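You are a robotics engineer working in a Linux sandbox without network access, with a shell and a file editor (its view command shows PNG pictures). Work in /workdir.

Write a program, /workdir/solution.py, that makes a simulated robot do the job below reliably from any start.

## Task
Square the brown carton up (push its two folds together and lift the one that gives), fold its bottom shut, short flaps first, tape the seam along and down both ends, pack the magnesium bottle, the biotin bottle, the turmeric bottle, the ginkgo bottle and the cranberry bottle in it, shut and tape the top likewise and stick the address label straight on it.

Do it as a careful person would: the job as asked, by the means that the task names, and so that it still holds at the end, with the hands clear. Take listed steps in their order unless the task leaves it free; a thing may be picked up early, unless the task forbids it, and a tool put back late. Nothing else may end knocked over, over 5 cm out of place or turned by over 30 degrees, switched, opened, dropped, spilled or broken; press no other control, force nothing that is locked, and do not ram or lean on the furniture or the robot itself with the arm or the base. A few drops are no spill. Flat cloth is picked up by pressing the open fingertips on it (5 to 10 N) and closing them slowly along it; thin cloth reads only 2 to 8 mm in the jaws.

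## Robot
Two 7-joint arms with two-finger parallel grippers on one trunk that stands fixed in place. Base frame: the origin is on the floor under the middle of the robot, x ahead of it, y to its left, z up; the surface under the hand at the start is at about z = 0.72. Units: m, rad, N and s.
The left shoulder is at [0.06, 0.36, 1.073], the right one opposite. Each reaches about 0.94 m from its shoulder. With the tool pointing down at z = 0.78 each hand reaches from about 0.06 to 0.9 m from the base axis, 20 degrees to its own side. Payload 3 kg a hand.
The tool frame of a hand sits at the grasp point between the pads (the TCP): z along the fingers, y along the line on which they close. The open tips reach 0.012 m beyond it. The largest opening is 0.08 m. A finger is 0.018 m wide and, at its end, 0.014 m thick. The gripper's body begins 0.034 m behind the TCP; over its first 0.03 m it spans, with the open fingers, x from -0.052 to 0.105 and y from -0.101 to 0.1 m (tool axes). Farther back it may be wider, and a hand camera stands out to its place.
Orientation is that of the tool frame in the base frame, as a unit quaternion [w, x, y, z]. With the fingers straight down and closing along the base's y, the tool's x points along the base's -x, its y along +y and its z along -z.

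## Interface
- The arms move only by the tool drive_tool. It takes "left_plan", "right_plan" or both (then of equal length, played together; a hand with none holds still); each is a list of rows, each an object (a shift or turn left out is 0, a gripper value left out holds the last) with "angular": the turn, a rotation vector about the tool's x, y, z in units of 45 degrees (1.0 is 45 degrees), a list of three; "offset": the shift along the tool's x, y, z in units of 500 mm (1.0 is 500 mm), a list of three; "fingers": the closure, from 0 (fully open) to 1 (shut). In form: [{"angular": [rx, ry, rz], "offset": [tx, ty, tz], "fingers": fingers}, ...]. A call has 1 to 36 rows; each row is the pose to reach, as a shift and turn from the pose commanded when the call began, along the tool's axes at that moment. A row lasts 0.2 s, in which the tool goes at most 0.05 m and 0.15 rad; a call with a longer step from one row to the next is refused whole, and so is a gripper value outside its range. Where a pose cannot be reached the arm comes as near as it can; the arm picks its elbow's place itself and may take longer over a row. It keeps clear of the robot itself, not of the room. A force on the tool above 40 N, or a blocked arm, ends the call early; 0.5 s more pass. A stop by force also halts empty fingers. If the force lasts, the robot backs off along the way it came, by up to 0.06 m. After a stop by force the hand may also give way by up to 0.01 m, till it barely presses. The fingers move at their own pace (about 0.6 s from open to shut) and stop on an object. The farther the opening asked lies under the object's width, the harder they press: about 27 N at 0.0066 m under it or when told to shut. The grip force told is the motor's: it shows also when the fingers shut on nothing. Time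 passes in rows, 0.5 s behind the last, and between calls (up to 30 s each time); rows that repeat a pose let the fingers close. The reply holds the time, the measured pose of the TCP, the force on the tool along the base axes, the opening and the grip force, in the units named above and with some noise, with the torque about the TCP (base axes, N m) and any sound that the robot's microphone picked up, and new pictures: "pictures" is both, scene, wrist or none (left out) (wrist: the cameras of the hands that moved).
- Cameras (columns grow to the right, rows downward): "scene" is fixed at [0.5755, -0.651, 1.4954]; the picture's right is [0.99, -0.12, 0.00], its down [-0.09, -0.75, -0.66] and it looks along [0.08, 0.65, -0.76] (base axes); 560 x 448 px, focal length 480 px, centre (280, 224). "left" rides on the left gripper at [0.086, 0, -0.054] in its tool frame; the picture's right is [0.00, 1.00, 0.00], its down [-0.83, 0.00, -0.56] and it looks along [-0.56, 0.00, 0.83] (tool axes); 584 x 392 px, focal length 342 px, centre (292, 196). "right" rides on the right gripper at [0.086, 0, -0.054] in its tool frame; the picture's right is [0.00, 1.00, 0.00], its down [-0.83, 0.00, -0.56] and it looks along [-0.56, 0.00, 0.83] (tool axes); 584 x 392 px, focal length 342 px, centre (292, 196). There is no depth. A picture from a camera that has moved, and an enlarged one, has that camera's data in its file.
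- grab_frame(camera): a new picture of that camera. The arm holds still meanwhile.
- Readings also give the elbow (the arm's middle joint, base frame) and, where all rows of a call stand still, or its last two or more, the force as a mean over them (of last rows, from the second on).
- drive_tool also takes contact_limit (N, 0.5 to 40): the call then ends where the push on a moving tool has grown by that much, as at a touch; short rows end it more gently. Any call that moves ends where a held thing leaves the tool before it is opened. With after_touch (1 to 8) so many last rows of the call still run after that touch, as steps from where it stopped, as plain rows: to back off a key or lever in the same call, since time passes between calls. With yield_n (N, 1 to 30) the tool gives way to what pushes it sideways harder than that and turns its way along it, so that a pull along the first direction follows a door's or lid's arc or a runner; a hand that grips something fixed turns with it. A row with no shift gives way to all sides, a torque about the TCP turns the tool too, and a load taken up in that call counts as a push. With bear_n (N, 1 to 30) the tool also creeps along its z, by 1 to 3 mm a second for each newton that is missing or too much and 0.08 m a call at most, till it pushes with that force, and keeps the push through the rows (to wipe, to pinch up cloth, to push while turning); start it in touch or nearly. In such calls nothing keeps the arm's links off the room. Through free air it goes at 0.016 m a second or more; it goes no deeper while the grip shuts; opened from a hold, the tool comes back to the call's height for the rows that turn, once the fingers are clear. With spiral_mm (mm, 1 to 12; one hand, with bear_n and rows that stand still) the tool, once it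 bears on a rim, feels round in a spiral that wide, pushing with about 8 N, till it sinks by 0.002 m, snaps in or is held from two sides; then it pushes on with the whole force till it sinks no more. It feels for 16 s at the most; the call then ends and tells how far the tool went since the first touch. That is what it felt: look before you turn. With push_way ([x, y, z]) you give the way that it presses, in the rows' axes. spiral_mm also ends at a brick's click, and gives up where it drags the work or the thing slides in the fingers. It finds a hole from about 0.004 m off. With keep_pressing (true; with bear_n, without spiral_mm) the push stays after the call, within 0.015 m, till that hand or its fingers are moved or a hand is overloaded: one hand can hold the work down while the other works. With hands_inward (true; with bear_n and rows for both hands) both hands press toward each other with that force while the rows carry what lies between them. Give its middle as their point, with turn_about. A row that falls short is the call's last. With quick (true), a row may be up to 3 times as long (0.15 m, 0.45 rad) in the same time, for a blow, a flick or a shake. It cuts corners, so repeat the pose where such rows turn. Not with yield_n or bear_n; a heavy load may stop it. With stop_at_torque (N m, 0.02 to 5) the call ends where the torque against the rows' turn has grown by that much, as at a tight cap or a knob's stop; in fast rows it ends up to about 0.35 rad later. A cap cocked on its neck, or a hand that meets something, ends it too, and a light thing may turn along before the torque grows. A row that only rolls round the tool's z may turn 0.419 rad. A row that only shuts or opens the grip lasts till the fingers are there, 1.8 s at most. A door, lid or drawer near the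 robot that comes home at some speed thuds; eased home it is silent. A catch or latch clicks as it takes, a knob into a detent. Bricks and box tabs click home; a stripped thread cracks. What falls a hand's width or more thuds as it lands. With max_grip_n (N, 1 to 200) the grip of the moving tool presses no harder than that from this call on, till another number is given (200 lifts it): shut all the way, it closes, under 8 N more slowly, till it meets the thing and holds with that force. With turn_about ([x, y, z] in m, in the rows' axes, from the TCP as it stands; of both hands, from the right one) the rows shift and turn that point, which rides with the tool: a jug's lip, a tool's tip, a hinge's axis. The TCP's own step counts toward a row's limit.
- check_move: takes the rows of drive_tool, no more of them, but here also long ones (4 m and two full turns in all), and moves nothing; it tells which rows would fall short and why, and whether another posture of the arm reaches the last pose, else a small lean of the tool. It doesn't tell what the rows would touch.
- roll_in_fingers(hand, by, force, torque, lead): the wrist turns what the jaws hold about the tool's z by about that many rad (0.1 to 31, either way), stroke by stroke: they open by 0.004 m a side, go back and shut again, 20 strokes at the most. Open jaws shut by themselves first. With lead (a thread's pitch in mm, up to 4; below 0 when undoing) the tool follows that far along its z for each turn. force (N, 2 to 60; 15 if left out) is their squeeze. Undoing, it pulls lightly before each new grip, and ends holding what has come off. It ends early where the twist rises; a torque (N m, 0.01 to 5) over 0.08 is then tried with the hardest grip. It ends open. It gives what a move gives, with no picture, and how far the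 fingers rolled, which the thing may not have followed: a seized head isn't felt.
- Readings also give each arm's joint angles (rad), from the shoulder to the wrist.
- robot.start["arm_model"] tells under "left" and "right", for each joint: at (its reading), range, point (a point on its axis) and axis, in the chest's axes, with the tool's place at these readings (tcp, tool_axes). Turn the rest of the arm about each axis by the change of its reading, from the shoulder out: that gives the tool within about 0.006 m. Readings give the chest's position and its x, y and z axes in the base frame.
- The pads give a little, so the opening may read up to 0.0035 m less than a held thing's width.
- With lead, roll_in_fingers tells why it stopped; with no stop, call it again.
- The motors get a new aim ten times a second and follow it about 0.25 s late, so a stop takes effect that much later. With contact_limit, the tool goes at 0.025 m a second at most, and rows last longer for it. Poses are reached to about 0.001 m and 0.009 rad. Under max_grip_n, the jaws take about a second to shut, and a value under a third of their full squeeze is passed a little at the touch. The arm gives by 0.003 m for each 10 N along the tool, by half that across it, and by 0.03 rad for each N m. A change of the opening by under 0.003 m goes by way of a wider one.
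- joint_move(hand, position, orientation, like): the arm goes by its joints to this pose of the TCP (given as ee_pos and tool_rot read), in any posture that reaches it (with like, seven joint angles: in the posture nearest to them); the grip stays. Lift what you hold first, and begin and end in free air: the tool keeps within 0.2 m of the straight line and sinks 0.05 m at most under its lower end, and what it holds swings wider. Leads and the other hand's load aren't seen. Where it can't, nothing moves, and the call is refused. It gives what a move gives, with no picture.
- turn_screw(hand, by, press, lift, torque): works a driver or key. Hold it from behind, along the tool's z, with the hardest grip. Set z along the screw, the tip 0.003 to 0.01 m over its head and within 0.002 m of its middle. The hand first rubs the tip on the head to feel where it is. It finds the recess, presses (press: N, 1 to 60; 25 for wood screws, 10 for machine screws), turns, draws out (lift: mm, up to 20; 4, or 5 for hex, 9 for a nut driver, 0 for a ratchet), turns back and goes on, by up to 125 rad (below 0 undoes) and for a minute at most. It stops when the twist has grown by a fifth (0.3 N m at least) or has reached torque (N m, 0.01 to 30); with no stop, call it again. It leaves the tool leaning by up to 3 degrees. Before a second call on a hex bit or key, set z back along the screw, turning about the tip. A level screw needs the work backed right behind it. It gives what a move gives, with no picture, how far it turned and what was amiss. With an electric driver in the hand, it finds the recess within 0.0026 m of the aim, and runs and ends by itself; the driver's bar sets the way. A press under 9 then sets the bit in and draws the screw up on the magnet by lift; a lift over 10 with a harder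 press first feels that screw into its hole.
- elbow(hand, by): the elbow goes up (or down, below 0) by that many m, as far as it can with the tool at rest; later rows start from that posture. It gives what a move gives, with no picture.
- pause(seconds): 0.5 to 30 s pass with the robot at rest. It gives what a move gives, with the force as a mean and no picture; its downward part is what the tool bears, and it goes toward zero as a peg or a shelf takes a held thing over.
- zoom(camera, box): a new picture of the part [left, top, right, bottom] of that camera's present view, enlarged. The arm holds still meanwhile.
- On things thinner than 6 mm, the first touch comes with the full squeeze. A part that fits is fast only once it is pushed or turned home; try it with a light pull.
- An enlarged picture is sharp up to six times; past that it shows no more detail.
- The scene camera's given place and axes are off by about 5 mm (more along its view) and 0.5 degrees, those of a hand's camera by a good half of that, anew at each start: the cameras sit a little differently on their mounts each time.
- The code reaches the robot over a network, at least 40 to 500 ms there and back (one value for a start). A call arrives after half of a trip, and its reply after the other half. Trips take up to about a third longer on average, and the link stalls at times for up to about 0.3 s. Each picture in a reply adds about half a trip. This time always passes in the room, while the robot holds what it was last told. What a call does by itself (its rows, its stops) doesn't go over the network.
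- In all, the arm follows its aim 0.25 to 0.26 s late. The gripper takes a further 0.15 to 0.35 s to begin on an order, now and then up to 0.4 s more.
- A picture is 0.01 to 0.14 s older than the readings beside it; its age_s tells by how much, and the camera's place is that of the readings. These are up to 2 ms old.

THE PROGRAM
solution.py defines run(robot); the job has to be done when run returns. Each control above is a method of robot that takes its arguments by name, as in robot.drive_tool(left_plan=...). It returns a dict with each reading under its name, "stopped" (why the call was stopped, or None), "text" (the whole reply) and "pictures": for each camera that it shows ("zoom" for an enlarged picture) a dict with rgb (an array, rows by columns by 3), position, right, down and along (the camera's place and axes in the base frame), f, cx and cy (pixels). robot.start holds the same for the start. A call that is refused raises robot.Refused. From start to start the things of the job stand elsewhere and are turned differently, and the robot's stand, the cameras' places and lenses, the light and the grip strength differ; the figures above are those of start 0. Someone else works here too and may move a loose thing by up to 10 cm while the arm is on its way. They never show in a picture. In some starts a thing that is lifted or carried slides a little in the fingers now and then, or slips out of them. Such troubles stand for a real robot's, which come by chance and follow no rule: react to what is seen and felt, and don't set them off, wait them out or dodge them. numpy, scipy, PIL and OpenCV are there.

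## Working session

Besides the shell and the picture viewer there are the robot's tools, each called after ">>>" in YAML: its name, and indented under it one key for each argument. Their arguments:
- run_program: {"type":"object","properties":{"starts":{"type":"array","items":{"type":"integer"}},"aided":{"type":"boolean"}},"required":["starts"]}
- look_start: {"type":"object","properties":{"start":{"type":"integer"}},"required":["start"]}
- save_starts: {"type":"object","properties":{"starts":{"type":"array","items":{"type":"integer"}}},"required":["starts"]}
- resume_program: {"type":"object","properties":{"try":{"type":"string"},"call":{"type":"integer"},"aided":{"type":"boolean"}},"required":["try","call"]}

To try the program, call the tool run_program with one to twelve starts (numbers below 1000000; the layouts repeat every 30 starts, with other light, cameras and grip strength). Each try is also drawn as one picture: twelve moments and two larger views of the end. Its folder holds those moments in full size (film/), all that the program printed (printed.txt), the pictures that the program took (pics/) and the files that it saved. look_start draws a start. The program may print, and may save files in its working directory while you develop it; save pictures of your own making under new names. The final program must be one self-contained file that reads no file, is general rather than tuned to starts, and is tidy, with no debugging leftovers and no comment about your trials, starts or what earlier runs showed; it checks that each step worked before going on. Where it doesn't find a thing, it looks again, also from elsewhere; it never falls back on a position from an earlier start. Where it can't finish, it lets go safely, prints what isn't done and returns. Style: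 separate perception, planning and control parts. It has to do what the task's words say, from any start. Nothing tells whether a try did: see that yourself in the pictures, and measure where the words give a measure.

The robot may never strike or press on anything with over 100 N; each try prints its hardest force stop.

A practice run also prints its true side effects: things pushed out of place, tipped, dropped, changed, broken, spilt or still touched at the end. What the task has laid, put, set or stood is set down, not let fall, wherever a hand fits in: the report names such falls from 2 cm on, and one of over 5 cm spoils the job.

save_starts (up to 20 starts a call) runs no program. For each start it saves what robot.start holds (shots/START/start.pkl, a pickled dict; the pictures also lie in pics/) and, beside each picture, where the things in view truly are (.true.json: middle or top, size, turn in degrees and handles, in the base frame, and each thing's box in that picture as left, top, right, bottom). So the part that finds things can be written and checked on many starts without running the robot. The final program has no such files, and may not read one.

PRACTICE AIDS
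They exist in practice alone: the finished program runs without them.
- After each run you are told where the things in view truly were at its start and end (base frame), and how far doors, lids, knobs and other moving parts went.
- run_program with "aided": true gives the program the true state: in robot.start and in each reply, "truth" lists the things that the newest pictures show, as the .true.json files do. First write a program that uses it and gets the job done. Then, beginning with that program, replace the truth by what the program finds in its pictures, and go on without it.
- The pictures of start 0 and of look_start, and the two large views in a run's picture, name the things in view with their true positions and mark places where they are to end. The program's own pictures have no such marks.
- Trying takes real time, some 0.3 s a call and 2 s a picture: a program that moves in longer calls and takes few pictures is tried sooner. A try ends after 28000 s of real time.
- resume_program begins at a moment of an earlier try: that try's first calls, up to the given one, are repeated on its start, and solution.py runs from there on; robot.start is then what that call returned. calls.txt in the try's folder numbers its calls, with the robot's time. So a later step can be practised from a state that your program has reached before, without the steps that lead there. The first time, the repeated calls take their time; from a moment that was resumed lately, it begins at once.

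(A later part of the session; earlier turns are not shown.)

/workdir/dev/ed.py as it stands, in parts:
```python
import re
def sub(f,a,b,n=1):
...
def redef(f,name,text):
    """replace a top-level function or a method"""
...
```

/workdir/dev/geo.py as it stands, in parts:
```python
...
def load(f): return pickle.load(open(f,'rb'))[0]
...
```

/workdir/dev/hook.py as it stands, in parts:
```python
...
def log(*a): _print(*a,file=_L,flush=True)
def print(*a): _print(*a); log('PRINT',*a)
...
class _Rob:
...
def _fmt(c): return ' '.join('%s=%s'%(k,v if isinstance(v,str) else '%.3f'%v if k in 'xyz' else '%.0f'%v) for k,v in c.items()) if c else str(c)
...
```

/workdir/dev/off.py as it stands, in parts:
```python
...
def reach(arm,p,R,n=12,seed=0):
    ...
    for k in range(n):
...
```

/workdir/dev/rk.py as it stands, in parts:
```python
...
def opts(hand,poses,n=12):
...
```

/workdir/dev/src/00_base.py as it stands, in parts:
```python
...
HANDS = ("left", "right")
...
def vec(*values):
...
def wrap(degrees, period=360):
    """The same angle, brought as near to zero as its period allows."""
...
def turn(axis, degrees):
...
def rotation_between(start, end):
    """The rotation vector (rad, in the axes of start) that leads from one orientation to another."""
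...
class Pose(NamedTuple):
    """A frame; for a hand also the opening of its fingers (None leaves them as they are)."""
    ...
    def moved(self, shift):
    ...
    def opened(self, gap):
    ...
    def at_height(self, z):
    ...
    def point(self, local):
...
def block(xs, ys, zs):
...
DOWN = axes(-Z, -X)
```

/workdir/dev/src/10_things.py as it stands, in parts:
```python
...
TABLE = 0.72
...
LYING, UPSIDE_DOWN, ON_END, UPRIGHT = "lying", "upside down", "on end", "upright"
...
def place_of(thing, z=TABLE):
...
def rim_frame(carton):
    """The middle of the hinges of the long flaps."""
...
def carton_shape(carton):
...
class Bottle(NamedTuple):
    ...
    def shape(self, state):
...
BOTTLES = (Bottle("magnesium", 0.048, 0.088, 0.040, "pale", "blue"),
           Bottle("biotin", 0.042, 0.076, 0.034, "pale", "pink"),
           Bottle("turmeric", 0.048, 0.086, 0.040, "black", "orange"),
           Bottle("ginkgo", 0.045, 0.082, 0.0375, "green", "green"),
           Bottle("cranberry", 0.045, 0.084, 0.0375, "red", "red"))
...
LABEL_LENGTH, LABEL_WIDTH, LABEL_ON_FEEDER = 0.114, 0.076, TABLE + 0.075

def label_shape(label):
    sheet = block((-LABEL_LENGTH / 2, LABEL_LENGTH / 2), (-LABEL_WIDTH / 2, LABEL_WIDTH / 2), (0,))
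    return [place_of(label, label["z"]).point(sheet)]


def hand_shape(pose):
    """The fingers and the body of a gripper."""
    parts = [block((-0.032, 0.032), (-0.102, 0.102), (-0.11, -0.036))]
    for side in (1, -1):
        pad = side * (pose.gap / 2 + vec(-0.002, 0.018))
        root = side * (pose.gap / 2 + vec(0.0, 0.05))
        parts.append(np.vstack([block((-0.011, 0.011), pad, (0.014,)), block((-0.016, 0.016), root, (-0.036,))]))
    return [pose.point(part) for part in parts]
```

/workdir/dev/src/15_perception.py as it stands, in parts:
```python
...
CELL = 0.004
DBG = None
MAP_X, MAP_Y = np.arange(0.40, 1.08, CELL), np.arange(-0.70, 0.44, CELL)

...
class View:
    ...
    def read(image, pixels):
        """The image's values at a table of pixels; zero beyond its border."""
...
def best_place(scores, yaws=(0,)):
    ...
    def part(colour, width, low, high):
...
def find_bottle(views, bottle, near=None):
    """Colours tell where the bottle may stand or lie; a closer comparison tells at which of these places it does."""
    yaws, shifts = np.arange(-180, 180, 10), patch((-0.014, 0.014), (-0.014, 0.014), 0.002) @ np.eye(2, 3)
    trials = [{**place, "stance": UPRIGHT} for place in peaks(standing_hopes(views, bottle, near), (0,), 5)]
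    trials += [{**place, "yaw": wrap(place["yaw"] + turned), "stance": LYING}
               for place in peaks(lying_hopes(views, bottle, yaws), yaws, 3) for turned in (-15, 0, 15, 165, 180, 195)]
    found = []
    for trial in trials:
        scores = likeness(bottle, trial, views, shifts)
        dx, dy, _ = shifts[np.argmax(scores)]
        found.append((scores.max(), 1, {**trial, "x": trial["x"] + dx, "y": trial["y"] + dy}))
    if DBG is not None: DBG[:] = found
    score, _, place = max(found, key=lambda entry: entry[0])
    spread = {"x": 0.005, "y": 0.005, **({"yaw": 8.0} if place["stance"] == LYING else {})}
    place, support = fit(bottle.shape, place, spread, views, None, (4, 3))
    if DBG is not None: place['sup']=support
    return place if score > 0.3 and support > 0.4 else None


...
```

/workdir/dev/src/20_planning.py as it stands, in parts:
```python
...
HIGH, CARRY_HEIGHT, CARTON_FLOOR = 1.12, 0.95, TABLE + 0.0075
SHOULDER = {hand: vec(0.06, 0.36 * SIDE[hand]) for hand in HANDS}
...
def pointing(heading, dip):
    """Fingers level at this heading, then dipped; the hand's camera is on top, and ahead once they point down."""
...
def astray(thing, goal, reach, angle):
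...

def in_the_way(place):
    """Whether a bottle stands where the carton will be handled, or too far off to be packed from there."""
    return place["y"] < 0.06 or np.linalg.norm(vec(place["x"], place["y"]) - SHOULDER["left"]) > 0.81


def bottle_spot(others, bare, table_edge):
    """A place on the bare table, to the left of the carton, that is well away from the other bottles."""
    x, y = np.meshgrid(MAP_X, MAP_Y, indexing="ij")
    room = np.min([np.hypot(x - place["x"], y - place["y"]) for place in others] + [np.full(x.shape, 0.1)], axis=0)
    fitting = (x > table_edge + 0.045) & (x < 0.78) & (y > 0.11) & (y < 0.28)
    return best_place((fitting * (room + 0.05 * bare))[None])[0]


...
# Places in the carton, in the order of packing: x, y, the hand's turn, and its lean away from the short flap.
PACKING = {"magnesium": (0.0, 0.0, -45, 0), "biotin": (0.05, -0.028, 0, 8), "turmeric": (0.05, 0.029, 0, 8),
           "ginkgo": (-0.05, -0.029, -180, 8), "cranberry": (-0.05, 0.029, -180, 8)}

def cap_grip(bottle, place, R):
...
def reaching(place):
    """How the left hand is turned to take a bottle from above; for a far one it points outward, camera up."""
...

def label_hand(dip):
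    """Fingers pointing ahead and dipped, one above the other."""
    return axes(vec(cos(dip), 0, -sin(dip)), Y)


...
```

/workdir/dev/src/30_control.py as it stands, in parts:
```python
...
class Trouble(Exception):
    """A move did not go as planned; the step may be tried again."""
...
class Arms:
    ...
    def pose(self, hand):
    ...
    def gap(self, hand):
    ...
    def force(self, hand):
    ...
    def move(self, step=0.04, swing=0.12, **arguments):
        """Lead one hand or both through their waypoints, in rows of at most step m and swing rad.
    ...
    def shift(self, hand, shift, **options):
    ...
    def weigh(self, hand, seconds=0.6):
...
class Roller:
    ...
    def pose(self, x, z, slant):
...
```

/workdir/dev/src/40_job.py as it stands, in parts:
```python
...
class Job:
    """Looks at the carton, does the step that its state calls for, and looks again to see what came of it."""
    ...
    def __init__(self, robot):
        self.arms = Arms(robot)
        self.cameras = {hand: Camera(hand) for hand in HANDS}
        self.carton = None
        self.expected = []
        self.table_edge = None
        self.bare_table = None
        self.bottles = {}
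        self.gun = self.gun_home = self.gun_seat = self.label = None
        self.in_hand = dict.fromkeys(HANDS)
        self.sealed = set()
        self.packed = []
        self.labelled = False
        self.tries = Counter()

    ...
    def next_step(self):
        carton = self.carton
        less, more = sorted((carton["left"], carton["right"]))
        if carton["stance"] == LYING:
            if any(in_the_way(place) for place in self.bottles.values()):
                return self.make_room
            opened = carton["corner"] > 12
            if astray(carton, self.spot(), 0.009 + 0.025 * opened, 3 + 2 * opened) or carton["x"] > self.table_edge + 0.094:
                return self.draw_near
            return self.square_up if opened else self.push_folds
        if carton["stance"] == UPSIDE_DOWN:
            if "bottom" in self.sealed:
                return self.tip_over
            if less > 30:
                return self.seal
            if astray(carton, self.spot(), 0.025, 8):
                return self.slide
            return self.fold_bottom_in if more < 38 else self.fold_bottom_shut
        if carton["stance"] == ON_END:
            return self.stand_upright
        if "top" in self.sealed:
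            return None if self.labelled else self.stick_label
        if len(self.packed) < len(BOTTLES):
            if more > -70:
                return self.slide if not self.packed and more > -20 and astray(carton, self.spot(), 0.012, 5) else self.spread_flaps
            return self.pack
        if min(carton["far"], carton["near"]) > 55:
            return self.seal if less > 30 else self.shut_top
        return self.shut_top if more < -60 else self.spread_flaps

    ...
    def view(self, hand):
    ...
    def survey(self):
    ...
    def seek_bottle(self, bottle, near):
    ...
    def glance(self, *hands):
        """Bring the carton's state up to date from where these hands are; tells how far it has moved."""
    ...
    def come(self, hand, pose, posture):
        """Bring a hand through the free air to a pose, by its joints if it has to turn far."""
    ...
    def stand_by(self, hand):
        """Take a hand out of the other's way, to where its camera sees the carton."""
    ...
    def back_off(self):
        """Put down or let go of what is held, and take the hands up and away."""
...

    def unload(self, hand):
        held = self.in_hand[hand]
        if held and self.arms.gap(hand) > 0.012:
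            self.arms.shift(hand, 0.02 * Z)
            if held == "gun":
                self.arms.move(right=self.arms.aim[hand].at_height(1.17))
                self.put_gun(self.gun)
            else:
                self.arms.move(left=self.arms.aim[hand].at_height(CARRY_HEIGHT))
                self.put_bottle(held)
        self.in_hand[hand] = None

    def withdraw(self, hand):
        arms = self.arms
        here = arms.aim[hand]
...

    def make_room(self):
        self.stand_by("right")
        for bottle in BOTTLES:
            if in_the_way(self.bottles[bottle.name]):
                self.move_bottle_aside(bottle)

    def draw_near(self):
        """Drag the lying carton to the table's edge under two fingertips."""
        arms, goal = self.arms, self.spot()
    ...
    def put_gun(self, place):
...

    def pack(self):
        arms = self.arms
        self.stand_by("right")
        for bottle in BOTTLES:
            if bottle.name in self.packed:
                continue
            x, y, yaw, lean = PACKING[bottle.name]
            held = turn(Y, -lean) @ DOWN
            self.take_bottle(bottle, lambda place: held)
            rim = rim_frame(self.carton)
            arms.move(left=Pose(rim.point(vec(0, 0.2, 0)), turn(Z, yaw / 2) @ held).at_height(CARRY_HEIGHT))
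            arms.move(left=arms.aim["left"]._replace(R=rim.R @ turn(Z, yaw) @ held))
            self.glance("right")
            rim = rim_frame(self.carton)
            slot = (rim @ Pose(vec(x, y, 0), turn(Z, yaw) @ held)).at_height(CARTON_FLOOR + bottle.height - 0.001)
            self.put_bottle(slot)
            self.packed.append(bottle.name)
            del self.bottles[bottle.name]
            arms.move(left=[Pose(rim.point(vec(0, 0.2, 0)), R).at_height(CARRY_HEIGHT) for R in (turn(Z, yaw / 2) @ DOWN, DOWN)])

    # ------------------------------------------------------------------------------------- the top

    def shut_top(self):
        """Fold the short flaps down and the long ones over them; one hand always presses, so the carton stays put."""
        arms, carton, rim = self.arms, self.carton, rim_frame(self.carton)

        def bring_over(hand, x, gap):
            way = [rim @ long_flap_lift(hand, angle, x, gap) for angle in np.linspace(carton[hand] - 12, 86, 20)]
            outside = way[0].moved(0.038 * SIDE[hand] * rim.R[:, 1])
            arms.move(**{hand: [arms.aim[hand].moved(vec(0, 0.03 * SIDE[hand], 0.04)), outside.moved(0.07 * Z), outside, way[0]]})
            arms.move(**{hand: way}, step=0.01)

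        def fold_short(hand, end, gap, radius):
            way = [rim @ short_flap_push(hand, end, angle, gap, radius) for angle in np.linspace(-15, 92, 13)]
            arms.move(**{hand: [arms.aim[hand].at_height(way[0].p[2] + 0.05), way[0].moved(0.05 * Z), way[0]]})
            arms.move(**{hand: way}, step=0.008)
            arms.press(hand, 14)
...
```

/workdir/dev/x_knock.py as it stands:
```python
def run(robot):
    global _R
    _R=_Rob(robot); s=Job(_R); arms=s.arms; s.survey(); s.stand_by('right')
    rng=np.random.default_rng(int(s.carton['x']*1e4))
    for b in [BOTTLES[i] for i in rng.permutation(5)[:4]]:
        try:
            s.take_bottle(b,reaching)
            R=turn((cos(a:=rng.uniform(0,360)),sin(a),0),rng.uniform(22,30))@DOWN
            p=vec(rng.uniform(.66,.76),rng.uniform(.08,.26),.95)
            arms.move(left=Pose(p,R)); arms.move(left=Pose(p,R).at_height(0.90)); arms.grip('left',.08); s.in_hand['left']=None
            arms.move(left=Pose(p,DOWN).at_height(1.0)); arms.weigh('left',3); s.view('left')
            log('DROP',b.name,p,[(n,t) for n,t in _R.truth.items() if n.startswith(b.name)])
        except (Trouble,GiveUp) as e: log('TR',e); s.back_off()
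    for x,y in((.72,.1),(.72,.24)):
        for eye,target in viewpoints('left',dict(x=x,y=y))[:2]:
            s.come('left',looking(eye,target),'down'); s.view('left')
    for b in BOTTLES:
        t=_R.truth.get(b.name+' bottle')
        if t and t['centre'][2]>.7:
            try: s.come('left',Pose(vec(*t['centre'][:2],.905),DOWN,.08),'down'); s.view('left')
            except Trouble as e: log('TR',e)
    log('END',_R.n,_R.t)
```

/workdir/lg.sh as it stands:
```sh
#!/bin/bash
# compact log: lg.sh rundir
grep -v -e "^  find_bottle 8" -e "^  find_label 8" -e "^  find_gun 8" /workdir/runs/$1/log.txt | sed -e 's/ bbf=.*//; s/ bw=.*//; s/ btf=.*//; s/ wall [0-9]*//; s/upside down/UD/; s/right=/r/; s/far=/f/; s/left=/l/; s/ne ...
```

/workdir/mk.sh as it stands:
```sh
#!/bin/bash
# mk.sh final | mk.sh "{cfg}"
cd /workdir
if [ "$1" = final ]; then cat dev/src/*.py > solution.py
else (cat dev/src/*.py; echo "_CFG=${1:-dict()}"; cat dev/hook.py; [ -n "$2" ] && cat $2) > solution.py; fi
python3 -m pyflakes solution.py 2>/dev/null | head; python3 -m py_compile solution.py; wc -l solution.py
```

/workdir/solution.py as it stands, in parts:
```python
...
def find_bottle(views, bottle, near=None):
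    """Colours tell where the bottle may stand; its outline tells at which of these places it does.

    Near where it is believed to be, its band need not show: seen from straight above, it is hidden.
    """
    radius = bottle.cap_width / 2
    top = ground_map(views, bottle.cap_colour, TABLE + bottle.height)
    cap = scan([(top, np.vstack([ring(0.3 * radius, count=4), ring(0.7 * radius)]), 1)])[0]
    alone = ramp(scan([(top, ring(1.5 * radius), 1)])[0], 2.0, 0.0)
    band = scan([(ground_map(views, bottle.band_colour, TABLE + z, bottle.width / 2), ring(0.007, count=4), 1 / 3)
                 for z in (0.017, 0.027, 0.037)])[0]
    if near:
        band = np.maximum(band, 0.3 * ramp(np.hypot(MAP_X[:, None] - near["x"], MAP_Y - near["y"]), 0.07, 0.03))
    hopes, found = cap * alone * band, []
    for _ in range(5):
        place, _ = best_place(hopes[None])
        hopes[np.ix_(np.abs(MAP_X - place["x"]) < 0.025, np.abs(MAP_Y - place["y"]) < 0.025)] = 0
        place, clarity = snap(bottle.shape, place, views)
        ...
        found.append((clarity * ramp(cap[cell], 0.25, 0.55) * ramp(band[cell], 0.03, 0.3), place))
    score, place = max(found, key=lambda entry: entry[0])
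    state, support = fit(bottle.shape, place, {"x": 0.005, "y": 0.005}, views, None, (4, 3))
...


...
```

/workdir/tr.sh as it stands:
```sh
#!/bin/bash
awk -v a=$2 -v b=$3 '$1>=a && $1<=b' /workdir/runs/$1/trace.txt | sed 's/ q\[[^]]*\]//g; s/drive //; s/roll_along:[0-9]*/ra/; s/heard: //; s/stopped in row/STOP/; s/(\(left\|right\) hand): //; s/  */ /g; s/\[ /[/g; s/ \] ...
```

```bash
cd /workdir; cat > /tmp/e4.py <<'E'
exec(open('/workdir/dev/ed.py').read())
sub(P,'DBG = None\n','')
sub(P,'''    if DBG is not None: DBG[:] = found
    score, _, place = max''','''    score, place = max''')
sub(P,"found.append((scores.max(), 1, {","found.append((scores.max(), {")
sub(P,"    if DBG is not None: place['sup']=support\n","")
sub(L,'''def label_hand(dip):''','''def packing_turn(place, yaw):
    """How much of its turn for the place in the carton the hand can make before it takes the bottle."""
    distance = np.linalg.norm(vec(place["x"], place["y"]) - SHOULDER["left"])
    return yaw if distance < 0.74 else max(yaw, -45)


# The gripper's body, camera, wrist and half open fingers, each by two opposite corners in the tool's frame.
GRIPPER = np.array([((-0.034, -0.102, -0.11), (0.034, 0.102, -0.034)), ((0.0, -0.04, -0.1), (0.105, 0.04, -0.034)),
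                    ((-0.052, -0.052, -0.3), (0.052, 0.052, -0.034)), ((-0.009, -0.042, -0.034), (0.009, 0.042, 0.012))])


def cloud(shape):
    """Points scattered through the solids of a shape."""
    random = np.random.default_rng(0)
    return np.vstack([random.dirichlet(np.full(len(solid), 1.2 / len(solid)), 300) @ solid for solid in shape])


def room(hand, pose, points):
    """How far the gripper keeps from these points, from the table and from the end of its arm's reach."""
    local = pose.local(points)[:, None]
    lowest = min(pose.point(block(*part.T))[:, 2].min() for part in GRIPPER)
    stretch = np.linalg.norm(pose.point(-0.21 * Z) - vec(*SHOULDER[hand], 1.073))
    return min(np.maximum(GRIPPER[:, 0] - local, local - GRIPPER[:, 1]).max(2).min(), lowest - TABLE + 0.004, 0.795 - stretch)


def roomiest(ways, firm, yielding):
    """The left hand's way that keeps best clear of things, and of the firm ones at any rate; the first of equals."""
    def merit(way):
        least = [min(room("left", pose, points) for pose in (way[0], way[-1])) for points in (firm, yielding)]
        return min(least[0], 0.008) + 0.05 * min(least[1], 0.008) if least[0] > 0 else -1.0

    best = max(ways, key=merit)
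    return best if merit(best) > -1 else None


def raising_ways(bottle, place):
    """Ways to lead the cap of a lying bottle up and over the edge of its foot, which stays on the table."""
    frame, length, radius = place_of(place) @ Pose(-bottle.height / 2 * X, np.eye(3)), bottle.height - 0.006, bottle.width / 2
    arc = [turn(Y, -angle) @ vec(length - 0.004 * angle / 90, 0, radius) for angle in np.linspace(0, 90, 10)]
    return [[frame @ Pose(point, pointing(heading, dip)) for point in arc]
            for heading, dip in ((180, 90), (0, 90), (180, 75), (0, 105), (180, 60), (180, 45))]


def body_grips(bottle, place):
    frame = place_of(place, TABLE + bottle.width / 2)
    return [[frame @ Pose(vec(-0.008, 0, 0.002 + 0.0003 * abs(roll)), turn(X, roll) @ pointing(heading, dip))]
            for roll in (0, 10, -10, 20, -20) for dip in (90, 75, 105, 60, 45) for heading in (180, 0)]


def end_for_end(bottle, place):
    """The lying bottle with its band in the same place, and its cap at the other end."""
    x, y, _ = place_of(place).point(-0.18 * bottle.height * X)
    return {**place, "x": x, "y": y, "yaw": wrap(place["yaw"] + 180)}


def label_hand(dip):''')
sub(L,'''PACKING = {"magnesium": (0.0, 0.0, -45, 0), "biotin": (0.05, -0.028, 0, 8), "turmeric": (0.05, 0.029, 0, 8),
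           "ginkgo": (-0.05, -0.029, -180, 8), "cranberry": (-0.05, 0.029, -180, 8)}''','''PACKING = {"magnesium": (0.0, 0.0, -45, 0), "biotin": (-0.05, -0.028, -180, 8), "turmeric": (-0.05, 0.029, -180, 8),
           "ginkgo": (0.05, -0.029, 0, 8), "cranberry": (0.05, 0.029, 0, 8)}''')
sub(L,'''    room = np.min([np.hypot(x - place["x"], y - place["y"]) for place in others] + [np.full(x.shape, 0.1)], axis=0)
    fitting = (x > table_edge + 0.045) & (x < 0.78) & (y > 0.11) & (y < 0.28)
    return best_place((fitting * (room + 0.05 * bare))[None])[0]''','''    apart = np.min([np.hypot(x - place["x"], y - place["y"]) for place in others] + [np.full(x.shape, 0.08)], axis=0)
    fitting = (x > table_edge + 0.045) & (x < 0.78) & (y > 0.11) & (y < 0.28)
    return best_place((fitting * (0.1 + apart + 0.05 * bare - 0.15 * np.hypot(x - 0.72, y - 0.19)))[None])[0]''')
sub(L,'''def label_shape''','''def label_shape''',0) if False else None
sub(T,'''def hand_shape(pose):''','''def feeder_shape(label):
    return [place_of(label).point(block((-0.03, 0.09), (-0.055, 0.055), (0, LABEL_ON_FEEDER - TABLE)))]


def hand_shape(pose):''')
redef(C,'grip','''
    def grip(self, hand, gap, force=200):
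        self.move(**{hand: self.aim[hand].opened(gap)}, max_grip_n=force)
        return self.gap(hand)
''')
redef(J,'make_room','''
    def make_room(self):
        self.stand_by("right")
        for _ in range(3):
            for bottle in BOTTLES:
                if in_the_way(self.bottles[bottle.name]):
                    self.move_bottle_aside(bottle)
''')
redef(J,'take_bottle','''
    def sight_bottle(self, bottle, R):
        """Bring the open hand over a standing bottle. Gives its grip, or None if the bottle is not as it was believed."""
        believed = self.bottles[bottle.name]
        self.come("left", cap_grip(bottle, believed, R).moved(0.1 * Z).opened(0.08), "down")
        place = find_bottle([self.view("left")], bottle, believed)
        if place and place["stance"] == UPRIGHT and not astray(place, believed, 0.012, 1):
            self.bottles[bottle.name] = place
            return cap_grip(bottle, place, R)
        self.bottles[bottle.name] = self.seek_bottle(bottle, believed)
        return None

    def close_on(self, grip, width, force=200):
        """Come gently along the fingers onto a part of a bottle that is so wide; tells whether they caught it."""
        arms = self.arms
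        before = grip.moved(-0.035 * grip.R[:, 2]).opened(width + 0.02)
        self.come("left", before, "down")
        if not arms.move(left=grip, step=0.005, contact_limit=6) and abs(arms.grip("left", 0.0, force) - width + 0.001) < 0.0032:
            return True
        arms.grip("left", before.gap + 0.004)
        arms.move(left=[before.opened(None), before.moved(0.08 * Z)])
        return False

    def take_bottle(self, bottle, grip, width):
        if not self.close_on(grip, width):
            raise Trouble(f"the fingers did not catch the {bottle.name} bottle")
        self.in_hand["left"], self.taken_at = bottle, grip
''')
redef(J,'put_bottle','''
    def put_bottle(self, pose, height=CARRY_HEIGHT):
        """Carry the held bottle at this height to where the hand has this pose, and set it down."""
        arms = self.arms
        arms.move(left=[arms.aim["left"].at_height(height), pose.at_height(height), pose.moved(0.012 * Z)], step=0.035)
        arms.move(left=pose.moved(-0.008 * Z), step=0.004, contact_limit=3)
        if arms.gap("left") < 0.012:
            raise Trouble("the bottle has slipped from the fingers")
        arms.grip("left", arms.gap("left") + 0.007)
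        self.in_hand["left"] = None
        arms.move(left=arms.aim["left"].at_height(CARRY_HEIGHT))
''')
redef(J,'move_bottle_aside','''
    def obstacles(self, bottle):
        """Points of what the hand at this bottle must not touch, and of what gives way if it does."""
        others = [solid for other in BOTTLES if other != bottle and other.name in self.bottles
                  for solid in other.shape(self.bottles[other.name])]
        spread = self.carton["left"] < -70
        firm = carton_shape({**self.carton, "left": -160.0} if spread else self.carton) + others
        return cloud(firm + (feeder_shape(self.label) if self.label else [])), cloud(carton_shape(self.carton))

    def move_bottle_aside(self, bottle):
        others = [place for name, place in self.bottles.items() if name != bottle.name]
        spot, place = bottle_spot(others, self.bare_table, self.table_edge), self.bottles[bottle.name]
        if place["stance"] == UPRIGHT:
            grip, width = self.sight_bottle(bottle, reaching(place)), bottle.cap_width
        else:
            place = self.bottles[bottle.name] = self.seek_bottle(bottle, place)
            way = roomiest(body_grips(bottle, place), *self.obstacles(bottle))
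            if way is None:
                raise Trouble(f"there is no room to take the {bottle.name} bottle")
            grip, width = place["stance"] == LYING and way[0], bottle.width
        if grip:
            self.take_bottle(bottle, grip, width)
            place, clear = self.bottles[bottle.name], all(other["stance"] == LYING for other in others)
            self.put_bottle(grip.moved(vec(spot["x"] - place["x"], spot["y"] - place["y"], 0)),
                            grip.p[2] + 0.015 if clear else CARRY_HEIGHT)
            self.bottles[bottle.name] = {**place, "x": spot["x"], "y": spot["y"]}

    def raising_way(self, bottle, place):
        foot = place_of(place).point(-(bottle.height + bottle.width) / 2 * X)
        if foot[0] > self.table_edge + 0.04 and not in_the_way({"x": foot[0], "y": foot[1]}):
            return roomiest(raising_ways(bottle, place), *self.obstacles(bottle))
        return None

    def raise_bottle(self, bottle):
        """Stand a fallen bottle up: held lightly by its cap, it pivots between the pads while its foot stays down."""
        arms = self.arms
        seen = self.bottles[bottle.name] = self.seek_bottle(bottle, self.bottles[bottle.name])
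        for place in (seen, end_for_end(bottle, seen)) if seen["stance"] == LYING else ():
            way = self.raising_way(bottle, place)
            if way is None:
                self.move_bottle_aside(bottle)
                return
            if self.close_on(way[0], bottle.cap_width, GF):
                arms.move(left=way, step=0.007)
                arms.grip("left", 0.07)
                arms.shift("left", 0.1 * Z)
                self.bottles[bottle.name] = {"stance": UPRIGHT, "x": way[-1].p[0], "y": way[-1].p[1], "yaw": 0.0}
                return
''')
redef(J,'pack','''
    def pack(self):
        """Pack the bottles in turn; a fallen one is stood up first, and waits if there is no room for that yet."""
        def blocked(bottle):
            place = self.bottles[bottle.name]
            return place["stance"] == LYING and self.raising_way(bottle, place) is None

        self.stand_by("right")
        for _ in range(3 * len(BOTTLES)):
            bottle = min((bottle for bottle in BOTTLES if bottle.name in self.bottles), key=blocked, default=None)
            if bottle is None:
                return
            if self.bottles[bottle.name]["stance"] == LYING:
                self.raise_bottle(bottle)
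            elif out_of_reach(self.bottles[bottle.name]):
                self.move_bottle_aside(bottle)
            else:
                self.pack_bottle(bottle)

    def pack_bottle(self, bottle):
        x, y, yaw, lean = PACKING[bottle.name]
        held = turn(Y, -lean) @ DOWN
        grip = self.sight_bottle(bottle, turn(Z, packing_turn(self.bottles[bottle.name], yaw)) @ held)
        if grip is None:
            return
        self.take_bottle(bottle, grip, bottle.cap_width)
        self.glance("right")
        slot = rim_frame(self.carton) @ Pose(vec(x, y, 0), turn(Z, yaw) @ held)
        if np.linalg.norm(rotation_between(grip.R, slot.R)) > 1:
            midway = turn(Z, packing_turn(self.bottles[bottle.name], yaw) / 2 + yaw / 2) @ held
            self.arms.move(left=[grip.at_height(CARRY_HEIGHT), Pose(vec(0.72, 0.13, CARRY_HEIGHT), midway)], swing=0.15)
        self.put_bottle(slot.at_height(CARTON_FLOOR + bottle.height - 0.001))
        self.packed.append(bottle.name)
        del self.bottles[bottle.name]
        self.arms.move(left=self.arms.aim["left"]._replace(p=vec(0.66, 0.1, CARRY_HEIGHT)))
''')
redef(L,'in_the_way','''
def out_of_reach(place):
    """Whether a bottle is too far off to be packed from there."""
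    return np.linalg.norm(vec(place["x"], place["y"]) - SHOULDER["left"]) > 0.81


def in_the_way(place):
    """Whether a bottle is where the carton will be handled, or out of reach."""
    return place["y"] < 0.06 or out_of_reach(place)
''')
redef(J,'unload','''
    def unload(self, hand):
        """Put what the hand holds back where it came from; what it has lost will be sought where the hand is."""
        arms, held = self.arms, self.in_hand[hand]
        here = dict(zip("xy", arms.aim[hand].p))
        if held == "gun" and arms.gap(hand) > 0.012:
            arms.move(right=[arms.aim[hand].moved(0.02 * Z), arms.aim[hand].at_height(1.17)])
            self.put_gun(self.gun)
        elif held in BOTTLES and arms.gap(hand) > 0.012:
            self.put_bottle(self.taken_at)
        elif held in BOTTLES:
            self.bottles[held.name] = {**self.bottles[held.name], **here}
        self.in_hand[hand] = None
''')
sub(J,"        self.in_hand = dict.fromkeys(HANDS)\n","        self.in_hand = dict.fromkeys(HANDS)\n        self.taken_at = None\n")
E
python3 /tmp/e4.py; cat > dev/x_raise.py <<'E'
GF=4
def run(robot):
    global _R
    _R=_Rob(robot); s=Job(_R); arms=s.arms; s.survey(); s.stand_by('right')
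    for b in BOTTLES:
        p=s.bottles[b.name]
        if b.name in KEEP: continue
        g=s.sight_bottle(b,reaching(p)); s.take_bottle(b,g,b.cap_width)
        s.put_bottle(g._replace(p=vec(*SPOT.pop(),g.p[2])));  del s.bottles[b.name]
E
cat > dev/x_raise.py <<'E'
GF=4
def run(robot):
    global _R,GF
    _R=_Rob(robot); s=Job(_R); arms=s.arms; _R.n=200
    d=_pk.load(open('/workdir/runs/071_start15/v070.pkl','rb')); s.cameras['left'].grey=d['grey']; s.cameras['left'].mount=d['mount']; s.carton=d['carton']; s.table_edge=.545; s.bare_table=np.ones((len(MAP_X),len(MAP_Y)))
    s.label=dict(x=.93,y=.165,yaw=0,z=.795)
    for b in BOTTLES: s.bottles[b.name]=s.seek_bottle(b,dict(x=.76,y=.19))
    for name in ('turmeric','ginkgo','cranberry','biotin'):
        b=next(b for b in BOTTLES if b.name==name)
        for k in range(3):
            try:
                s.raise_bottle(b); log('after',name,_fmt(s.bottles[name]))
                if s.bottles[name]['stance']==UPRIGHT:
                    g=s.sight_bottle(b,DOWN); log('TRUTH',_R.truth[name+' bottle'])
                    if g: break
            except Trouble as e: log('TR',e); s.back_off(); break
E
./mk.sh "dict()" dev/x_raise.py
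```

```text
2090 solution.py
```

>>> resume_program:
  try: "071_start15"
  call: 72
  aided: true

```text
start 15: the program ran to its end; ended at 396 s after 148 calls; force stops 0; side effects: order turmeric on the floor; order ginkgo was dropped, not set down; ginkgo bottle was let fall 12 cm into its place; picture: runs/072_start15/film.png
truly, at the start (base frame, m): brown carton middle [0.735, -0.06, 0.722], turned -90.0 degrees; magnesium bottle middle [0.625, 0.125, 0.764], turned -80.0 degrees; brown carton inside top [0.685, -0.06, 0.798], turned -90.0 degrees; biotin bottle middle [0.655, 0.21, 0.758], turned -105.0 degrees; turmeric bottle middle [0.715, 0.125, 0.763], turned -65.0 degrees; ginkgo bottle middle [0.755, 0.21, 0.761], turned -90.0 degrees; cranberry bottle middle [0.805, 0.125, 0.762], turned -98.0 degrees; address label middle [0.93, 0.165, 0.795], turned -90.0 degrees; brown carton back bottom flap middle [0.641, -0.21, 0.731], turned to 0.0 degrees (shut 90.0, open 0.0); brown carton right bottom flap middle [0.645, -0.24, 0.724], turned to -0.0 degrees (shut 90.0, open 0.0); display hook middle [0.721, 0.363, 0.755], turned -90.0 degrees; brown carton back wall middle [0.735, -0.21, 0.731], turned to 178.0 degrees (shut 90.0, open 0.0); brown carton right wall middle [0.735, -0.24, 0.724], turned to 2.0 degrees (shut 90.0, open 0.0); stand post middle [0.815, 0.375, 0.809], turned -90.0 degrees; display hook middle [0.721, 0.415, 0.755], turned -90.0 degrees; brown carton front bottom flap middle [0.641, -0.06, 0.722], turned to 0.0 degrees (shut 90.0, open 0.0)
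truly, at the end (base frame, m): brown carton middle [0.735, -0.06, 0.722], turned -90.0 degrees; magnesium bottle middle [0.624, 0.119, 0.764], turned -80.0 degrees; brown carton inside top [0.685, -0.06, 0.798], turned -90.0 degrees; biotin bottle middle [0.643, 0.202, 0.741], turned -99.0 degrees; turmeric bottle middle [0.62, -0.078, 0.024], turned -142.0 degrees; ginkgo bottle middle [0.788, 0.183, 0.742], turned -178.0 degrees; cranberry bottle middle [0.864, 0.211, 0.743], turned -1.0 degrees; address label middle [0.93, 0.165, 0.795], turned -90.0 degrees; brown carton left bottom flap middle [0.645, -0.03, 0.728], turned to 0.0 degrees (shut 90.0, open 0.0)
truly, parts that move: brown carton back bottom flap turns from 90 (shut) to 0 (open) degrees: 0 at the start, 0 to 0 on the way, 0 at the end; brown carton right bottom flap turns from 90 (shut) to 0 (open) degrees: -0 at the start, -0 to -0 on the way, -0 at the end; brown carton back wall turns from 90 (shut) to 0 (open) degrees: 178 at the start, 178 to 178 on the way, 178 at the end; brown carton right wall turns from 90 (shut) to 0 (open) degrees: 2 at the start, 2 to 2 on the way, 2 at the end; brown carton front bottom flap turns from 90 (shut) to 0 (open) degrees: 0 at the start, 0 to 0 on the way, 0 at the end; brown carton left bottom flap turns from 90 (shut) to 0 (open) degrees: 0 at the start, 0 to 0 on the way, 0 at the end; brown carton left wall turns from 90 (shut) to 0 (open) degrees: 2 at the start, 2 to 2 on the way, 2 at the end; brown carton left top flap turns from 90 (shut) to 0 (open) degrees: 0 at the start, 0 to 0 on the way, 0 at the end
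```

```bash
cd /workdir; ./lg.sh 072_start15 200; ./tr.sh 072_start15 220 250 150
```

```text
  find_bottle 204 magnesium x=0.625 y=0.126 yaw=0 stance=upright err [0. 1.]
  find_bottle 208 biotin x=0.855 y=0.086 yaw=-2 stance=lying err [ 1. -2.]
  find_bottle 212 turmeric x=0.658 y=0.274 yaw=58 stance=lying err [ 2. -0.]
  find_bottle 216 ginkgo x=0.782 y=0.186 yaw=-75 stance=lying err [ 1. -1.]
  find_bottle 220 cranberry x=0.866 y=0.209 yaw=91 stance=lying err [ 2. -2.]
  find_bottle 224 turmeric x=0.657 y=0.273 yaw=59 stance=lying err [ 1. -1.]
after turmeric stance=upright x=0.623 y=0.216 yaw=0
  find_bottle 233 turmeric x=0.618 y=0.204 yaw=60 stance=lying err [1. 0.]
  find_bottle 237 turmeric x=0.618 y=0.204 yaw=59 stance=lying err [ 1. -0.]
TRUTH {'name': 'turmeric', 'centre': [0.617, 0.204, 0.744], 'size': [0.048, 0.048, 0.086], 'yaw': -31.0, 'tilt': 90, 'foot_top_z': [0.716, 0.772]}
  find_bottle 241 turmeric x=0.618 y=0.204 yaw=59 stance=lying err [ 1. -0.]
  find_bottle 245 turmeric x=0.614 y=0.206 yaw=52 stance=lying err [-3.  2.]
TR the fingers did not catch the turmeric
  find_bottle 256 ginkgo x=0.780 y=0.186 yaw=-72 stance=lying err [-1. -1.]
after ginkgo x=0.780 y=0.186 yaw=-72 stance=lying
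  find_bottle 271 ginkgo x=0.788 y=0.183 yaw=-88 stance=lying err [ 0. -1.]
after ginkgo x=0.788 y=0.183 yaw=-88 stance=lying
  find_bottle 287 ginkgo x=0.788 y=0.183 yaw=-88 stance=lying err [ 0. -0.]
after ginkgo x=0.788 y=0.183 yaw=-88 stance=lying
  find_bottle 303 cranberry x=0.866 y=0.210 yaw=94 stance=lying err [ 2. -1.]
  find_bottle 307 cranberry x=0.866 y=0.210 yaw=93 stance=lying err [ 2. -1.]
TR there is no room to take the cranberry
  find_bottle 312 biotin x=0.855 y=0.088 yaw=-2 stance=lying err [ 1. -0.]
  find_bottle 316 biotin x=0.855 y=0.088 yaw=-2 stance=lying err [ 1. -0.]
after biotin x=0.708 y=0.188 yaw=-2 stance=lying
  find_bottle 327 biotin x=0.708 y=0.188 yaw=-10 stance=lying err [1. 2.]
  TEXT 332 raise_bottle:1825 heard: thud, thud
after biotin stance=upright x=0.650 y=0.198 yaw=0
  find_bottle 335 biotin x=0.644 y=0.202 yaw=-9 stance=lying err [1. 0.]
  find_bottle 339 biotin x=0.643 y=0.202 yaw=-10 stance=lying err [-0. -0.]
TRUTH {'name': 'biotin', 'centre': [0.643, 0.202, 0.741], 'size': [0.042, 0.042, 0.076], 'yaw': -99.0, 'tilt': 90, 'foot_top_z': [0.713, 0.769]}
  find_bottle 343 biotin x=0.644 y=0.202 yaw=-9 stance=lying err [ 1. -0.]
  find_bottle 347 biotin x=0.643 y=0.202 yaw=-10 stance=lying err [ 0. -0.]
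TR there is no room to take the biotin
221 144 come:1401 L [0.512 0.337 1.044] F[-0.2 1.3 -0.3] g0.0799 | 
223 147 come:1401 L [0.515 0.205 1.045] F[0.9 0.1 -0.3] g0.0799 | 
225 151 come:1401 L [0.678 0.304 0.778] F[0. 0.4 -0.4] g0.0599 | 
226 153 close_on:1760 L [0.678 0.304 0.746] F[0. 0.1 -0.2] g0.0599 | 
227 158 close_on:1760 L [0.678 0.304 0.746] F[-0.1 0.2 0.3] g0.0404 | 
228 164 raise_bottle:1824 L [0.623 0.214 0.797] F[-0.1 0.2 -0.5] g0.0400 | 
229 165 raise_bottle:1825 L [0.623 0.214 0.797] F[0.8 0.8 0.5] g0.0699 | 
230 167 raise_bottle:1826 L [0.621 0.213 0.898] F[0.7 0.1 -0.5] g0.0699 | 
231 169 joint come:1400 L [0.623 0.216 1.081] F[1. 0.1 -0.2] g0.0699 | 
232 171 come:1401 L [0.619 0.216 0.906] F[-0.3 0.3 0.1] g0.0799 | 
234 174 come:1401 L [0.479 0.281 1.044] F[-0.8 0.4 1.4] g0.0799 | 
236 176 come:1401 L [0.478 0.15 1.043] F[-0.3 -0.6 0.5] g0.0799 | 
238 180 come:1401 L [0.473 0.268 1.043] F[-0.4 -0.2 0.5] g0.0799 | 
240 183 come:1401 L [0.473 0.139 1.043] F[0.1 0.9 -0.8] g0.0799 | 
242 186 come:1401 L [0.476 0.27 1.045] F[-0.5 0.4 -0.6] g0.0799 | 
244 189 come:1401 L [0.474 0.138 1.043] F[0.2 -0.1 0.3] g0.0799 | 
246 194 come:1401 L [0.624 0.218 0.768] F[1.1 -0.5 -0.3] g0.0678 | 
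247 196 close_on:1760 L [0.609 0.199 0.748] F[-0.2 -0.8 2.3] g0.0678 | STOP 7 the force on the tool changed by as much as was asked; the commanded pos
248 197 close_on:1762 L [0.609 0.199 0.748] F[0.2 0.1 3.6] g0.0716 | 
249 199 close_on:1763 L [0.624 0.22 0.85] F[0.2 -0.6 -0.6] g0.0677 | 
250 200 withdraw:1445 L [0.65 0.254 0.892] F[-0.6 0.1 -0.1] g0.0677 | 
```

View /workdir/runs/072_start15/film.png

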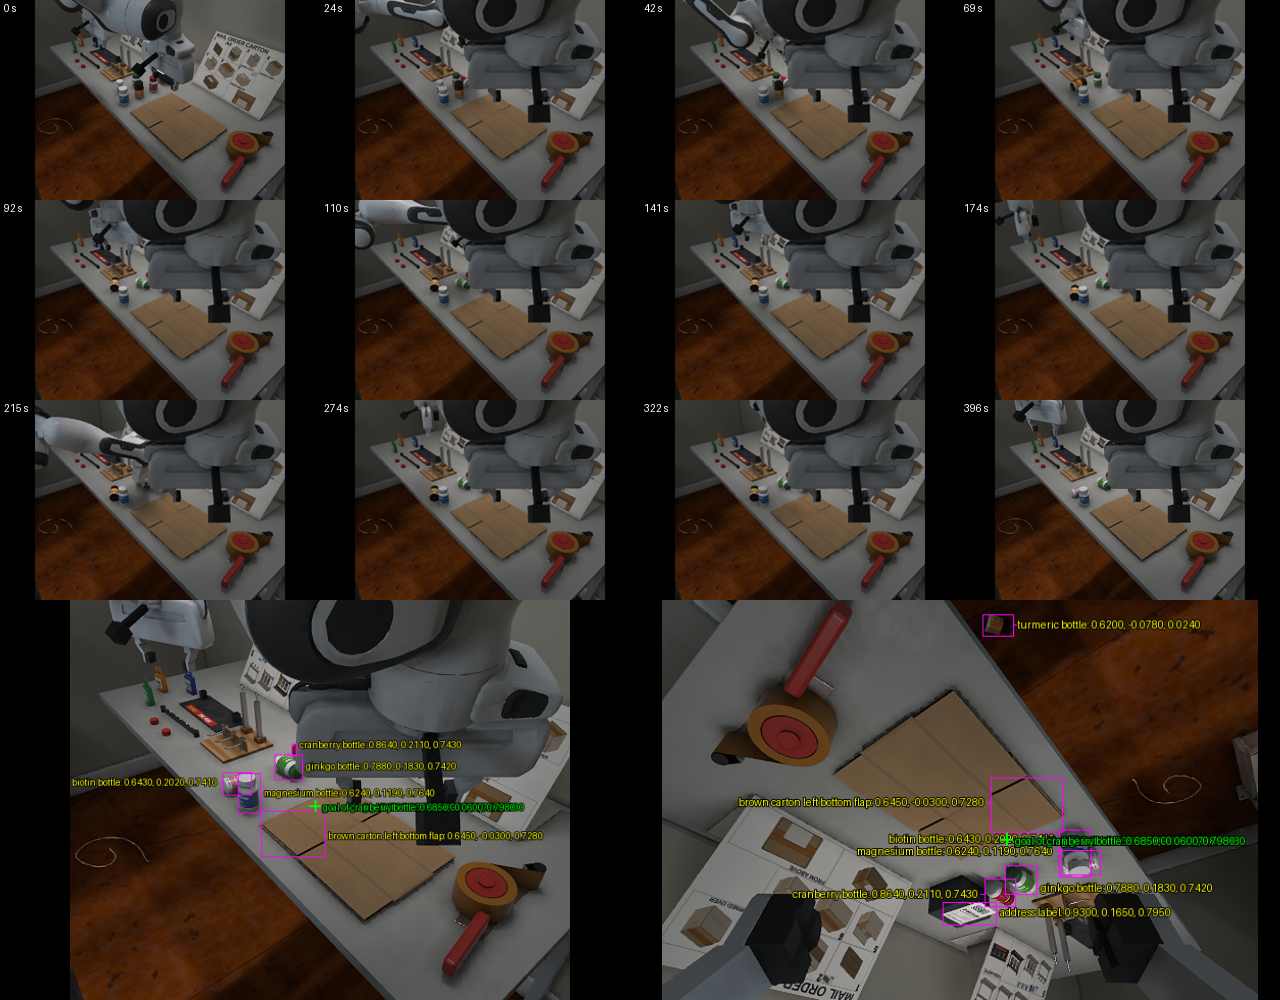

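```bash
cd /workdir; ./tr.sh 072_start15 251 268 150; cat > dev/x_raise.py <<'E'
GF=4
def run(robot):
    global _R,GF
    _R=_Rob(robot); s=Job(_R); arms=s.arms; _R.n=400
    d=_pk.load(open('/workdir/runs/071_start15/v070.pkl','rb')); s.cameras['left'].grey=d['grey']; s.cameras['left'].mount=d['mount']; s.carton=d['carton']; s.table_edge=.545
    b=BOTTLES[2]; place=dict(x=.657,y=.274,yaw=59,stance=LYING); way=raising_ways(b,place)[1]
    log(s.close_on(way[0],b.cap_width,4))
    arms.shift('left',.06*Z,step=.01)
    for G in (4,3,2,1.5,1):
        arms.grip('left',0,G); arms.weigh('left',1); F=arms.force('left'); s.view('left'); log(G,arms.reply['left_grasp_force'],arms.gap('left'),F,_R.truth['turmeric bottle'])
    arms.shift('left',.04*Z,step=.01); F=arms.weigh('left',1); s.view('left'); log(F,_R.truth['turmeric bottle'])
E
./mk.sh "dict()" dev/x_raise.py; cat > /tmp/k.py <<'E'
exec(open('/workdir/dev/rk.py').read())
for name,d0,d1 in (('A',105,15),('B',42,132)):
  for x,y,h in ((.66,.2,0),(.74,.2,0),(.7,.13,-30),(.7,.26,30)):
    ps=[Pose(vec(x,y,.742+.05*k),pointing(h,d0+k*(d1-d0))) for k in np.linspace(0,1,5)]
    print(name,x,y,h); opts('left',ps,6)
E
python3 /tmp/k.py | cut -c1-150
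```

```text
251 202 back_off:1424 L [0.652 0.255 1.081] F[0.5 -1.5 0.] g0.0677 | 
252 204 joint come:1400 L [0.638 0.251 1.08] F[0.1 -0.7 -0.5] g0.0677 | 
253 206 come:1401 L [0.637 0.252 1.044] F[-0.3 -0.3 0.2] g0.0800 | 
255 208 come:1401 L [0.639 0.121 1.043] F[-0.6 0. 0.7] g0.0800 | 
257 213 joint come:1400 L [0.791 0.153 1.079] F[-0.6 0.5 -1.2] g0.0800 | 
258 215 come:1401 L [0.789 0.151 0.778] F[-0.2 0.6 -0.4] g0.0576 | 
259 217 close_on:1760 L [0.791 0.151 0.76] F[0.2 -0.7 0.] g0.0576 | STOP 6 the force on the tool changed by as much as was asked; the commanded pose n
260 219 close_on:1762 L [0.791 0.152 0.76] F[-0.4 -0.5 -0.2] g0.0618 | 
261 220 close_on:1763 L [0.792 0.154 0.855] F[-0.2 0.4 -0.1] g0.0577 | 
262 222 come:1401 L [0.765 0.234 0.778] F[-0.8 0.1 1.] g0.0577 | 
263 224 close_on:1760 L [0.765 0.233 0.743] F[-0.7 0.7 1.1] g0.0577 | 
264 229 close_on:1760 L [0.765 0.233 0.743] F[0.7 -0.2 0.1] g0.0000 | 
265 230 close_on:1762 L [0.765 0.233 0.743] F[0.1 -0.2 0.5] g0.0611 | 
266 232 close_on:1763 L [0.764 0.234 0.856] F[0. -0.2 -0.2] g0.0574 | 
267 236 joint come:1400 L [0.637 0.251 1.08] F[-0.8 -0.4 -0.7] g0.0574 | 
268 237 come:1401 L [0.637 0.25 1.043] F[0.3 0. -0.8] g0.0800 | 
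2085 solution.py
A 0.66 0.2 0
  fail [ 0.13  0.85  0.13  1.65 -0.05  0.9  -2.87]
  fail [-0.63  1.4   1.16  1.57 -1.18  1.34 -2.34]
  fail [ 2.53 -1.35 -2.03  1.58 -1.13  1.3  -2.35]
A 0.74 0.2 0
  fail [ 0.15  1.09  0.1   1.18 -0.04  1.13 -2.91]
  fail [-0.4   1.5   1.18  1.11 -1.17  1.46 -2.52]
  fail [ 2.75 -1.48 -2.01  1.12 -1.12  1.44 -2.53]
A 0.7 0.13 -30
  fail [-0.32  1.46  1.15  1.24 -1.23  1.47 -2.84]
  fail [ 2.81 -1.48 -1.96  1.24 -1.26  1.49 -2.83]
  fail [-0.03  1.12  0.55  1.29 -0.6   1.17 -3.03]
A 0.7 0.26 30
  fail [-0.14  0.93  0.31  1.56 -0.12  0.9  -2.46]
  ok [-0.78  1.67  1.39  1.48 -1.4   1.48 -1.95] -> [-0.37  0.94  0.72  2.06 -2.47  1.43 -0.62] margin 0.15 j2 elbow [0.34 0.52 1.03]
B 0.66 0.2 0
  fail [ 0.1   0.75  0.15  1.95 -2.6   0.45 -0.43]
  fail [-1.78 -1.3   2.2   1.9   2.73  0.32  1.62]
  ok [-0.67  1.1   0.89  2.05 -2.59  0.8  -1.1 ] -> [-0.23  1.31  0.84  0.99 -0.55  1.81 -2.65] margin 0.28 j5 elbow [0.34 0.5  1.17]
B 0.74 0.2 0
  fail [ 0.08  0.91  0.14  1.64 -2.47  0.31 -0.62]
  fail [-2.05 -1.31  2.3   1.59  2.56  0.21  1.64]
  fail [-0.57  1.19  0.85  1.76 -2.49  0.67 -1.25]
  fail [ 2.28 -1.66 -1.95  1.82 -2.66  0.93 -1.68]
  fail [ 0.94  1.18 -0.69  1.53  2.77  0.12  1.23]
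B 0.7 0.13 -30
  fail [ 0.45  0.87 -0.08  1.69  2.64  0.29  0.45]
  fail [-1.9  -1.24  2.23  1.83  2.56  0.68  1.31]
  fail [-0.67  1.4   0.98  1.73 -2.57  0.37 -1.76]
  fail [ 2.36 -1.57 -2.05  1.77 -2.53  0.47 -2.  ]
B 0.7 0.26 30
  ok [ 0.31  0.8  -0.11  1.86 -1.89  0.5  -0.59] -> [-0.31  1.23  0.63  1.01 -0.17  1.63 -2.44] margin 0.49 j2 elbow [0.33 0.28 1.23]
  fail [ 0.78  1.14 -0.37  1.69  1.57 -0.43 -3.59]
  ok [-0.54  1.05  0.82  1.94 -2.23  1.04 -0.91] -> [-0.45  1.38  0.97  0.99 -0.5   1.69 -2.31] margin 0.34 j2 elbow [0.35 0.46 1.18]
  fail [ 0.98  1.29 -0.72  1.47  2.67 -0.27  1.78]
```

>>> resume_program:
  try: "071_start15"
  call: 72
  aided: true

```text
start 15: the program ran to its end; ended at 145 s after 23 calls; force stops 0; side effects: order turmeric is still touched; order biotin was dropped, not set down; order ginkgo was dropped, not set down; biotin bottle was let fall 9 cm into its place; ginkgo bottle was let fall 12 cm into its place; picture: runs/073_start15/film.png
truly, at the start (base frame, m): brown carton middle [0.735, -0.06, 0.722], turned -90.0 degrees; magnesium bottle middle [0.625, 0.125, 0.764], turned -80.0 degrees; brown carton inside top [0.685, -0.06, 0.798], turned -90.0 degrees; biotin bottle middle [0.655, 0.21, 0.758], turned -105.0 degrees; turmeric bottle middle [0.715, 0.125, 0.763], turned -65.0 degrees; ginkgo bottle middle [0.755, 0.21, 0.761], turned -90.0 degrees; cranberry bottle middle [0.805, 0.125, 0.762], turned -98.0 degrees; address label middle [0.93, 0.165, 0.795], turned -90.0 degrees; brown carton back bottom flap middle [0.641, -0.21, 0.731], turned to 0.0 degrees (shut 90.0, open 0.0); brown carton right bottom flap middle [0.645, -0.24, 0.724], turned to -0.0 degrees (shut 90.0, open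 0.0); display hook middle [0.721, 0.363, 0.755], turned -90.0 degrees; brown carton back wall middle [0.735, -0.21, 0.731], turned to 178.0 degrees (shut 90.0, open 0.0); brown carton right wall middle [0.735, -0.24, 0.724], turned to 2.0 degrees (shut 90.0, open 0.0); stand post middle [0.815, 0.375, 0.809], turned -90.0 degrees; display hook middle [0.721, 0.415, 0.755], turned -90.0 degrees; brown carton front bottom flap middle [0.641, -0.06, 0.722], turned to 0.0 degrees (shut 90.0, open 0.0)
truly, at the end (base frame, m): brown carton middle [0.735, -0.06, 0.722], turned -90.0 degrees; magnesium bottle middle [0.625, 0.125, 0.764], turned -80.0 degrees; brown carton inside top [0.685, -0.06, 0.798], turned -90.0 degrees; biotin bottle middle [0.854, 0.088, 0.741], turned -95.0 degrees; turmeric bottle middle [0.669, 0.294, 0.801], turned -20.0 degrees; ginkgo bottle middle [0.781, 0.187, 0.743], turned -164.0 degrees; cranberry bottle middle [0.864, 0.211, 0.743], turned -1.0 degrees; address label middle [0.93, 0.165, 0.795], turned -90.0 degrees; display hook middle [0.721, 0.363, 0.755], turned -90.0 degrees; display hook middle [0.721, 0.415, 0.755], turned -90.0 degrees; stand post middle [0.815, 0.375, 0.809], turned -90.0 degrees; parts holder middle [0.755, 0.415, 0.742], turned -90.0 degrees; display hook middle [0.721, 0.467, 0.755], turned -90.0 degrees; stand post middle [0.815, 0.455, 0.809], turned -90.0 degrees; label feeder middle [0.956, 0.165, 0.757], turned -90.0 degrees; brown carton left bottom flap middle [0.645, -0.03, 0.728], turned to 0.0 degrees (shut 90.0, open 0.0)
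truly, parts that move: brown carton back bottom flap turns from 90 (shut) to 0 (open) degrees: 0 at the start, 0 to 0 on the way, 0 at the end; brown carton right bottom flap turns from 90 (shut) to 0 (open) degrees: -0 at the start, -0 to -0 on the way, -0 at the end; brown carton back wall turns from 90 (shut) to 0 (open) degrees: 178 at the start, 178 to 178 on the way, 178 at the end; brown carton right wall turns from 90 (shut) to 0 (open) degrees: 2 at the start, 2 to 2 on the way, 2 at the end; brown carton front bottom flap turns from 90 (shut) to 0 (open) degrees: 0 at the start, 0 to 0 on the way, 0 at the end; brown carton left top flap turns from 90 (shut) to 0 (open) degrees: 0 at the start, 0 to 0 on the way, 0 at the end; brown carton left wall turns from 90 (shut) to 0 (open) degrees: 2 at the start, 2 to 2 on the way, 2 at the end; brown carton left bottom flap turns from 90 (shut) to 0 (open) degrees: 0 at the start, 0 to 0 on the way, 0 at the end
```

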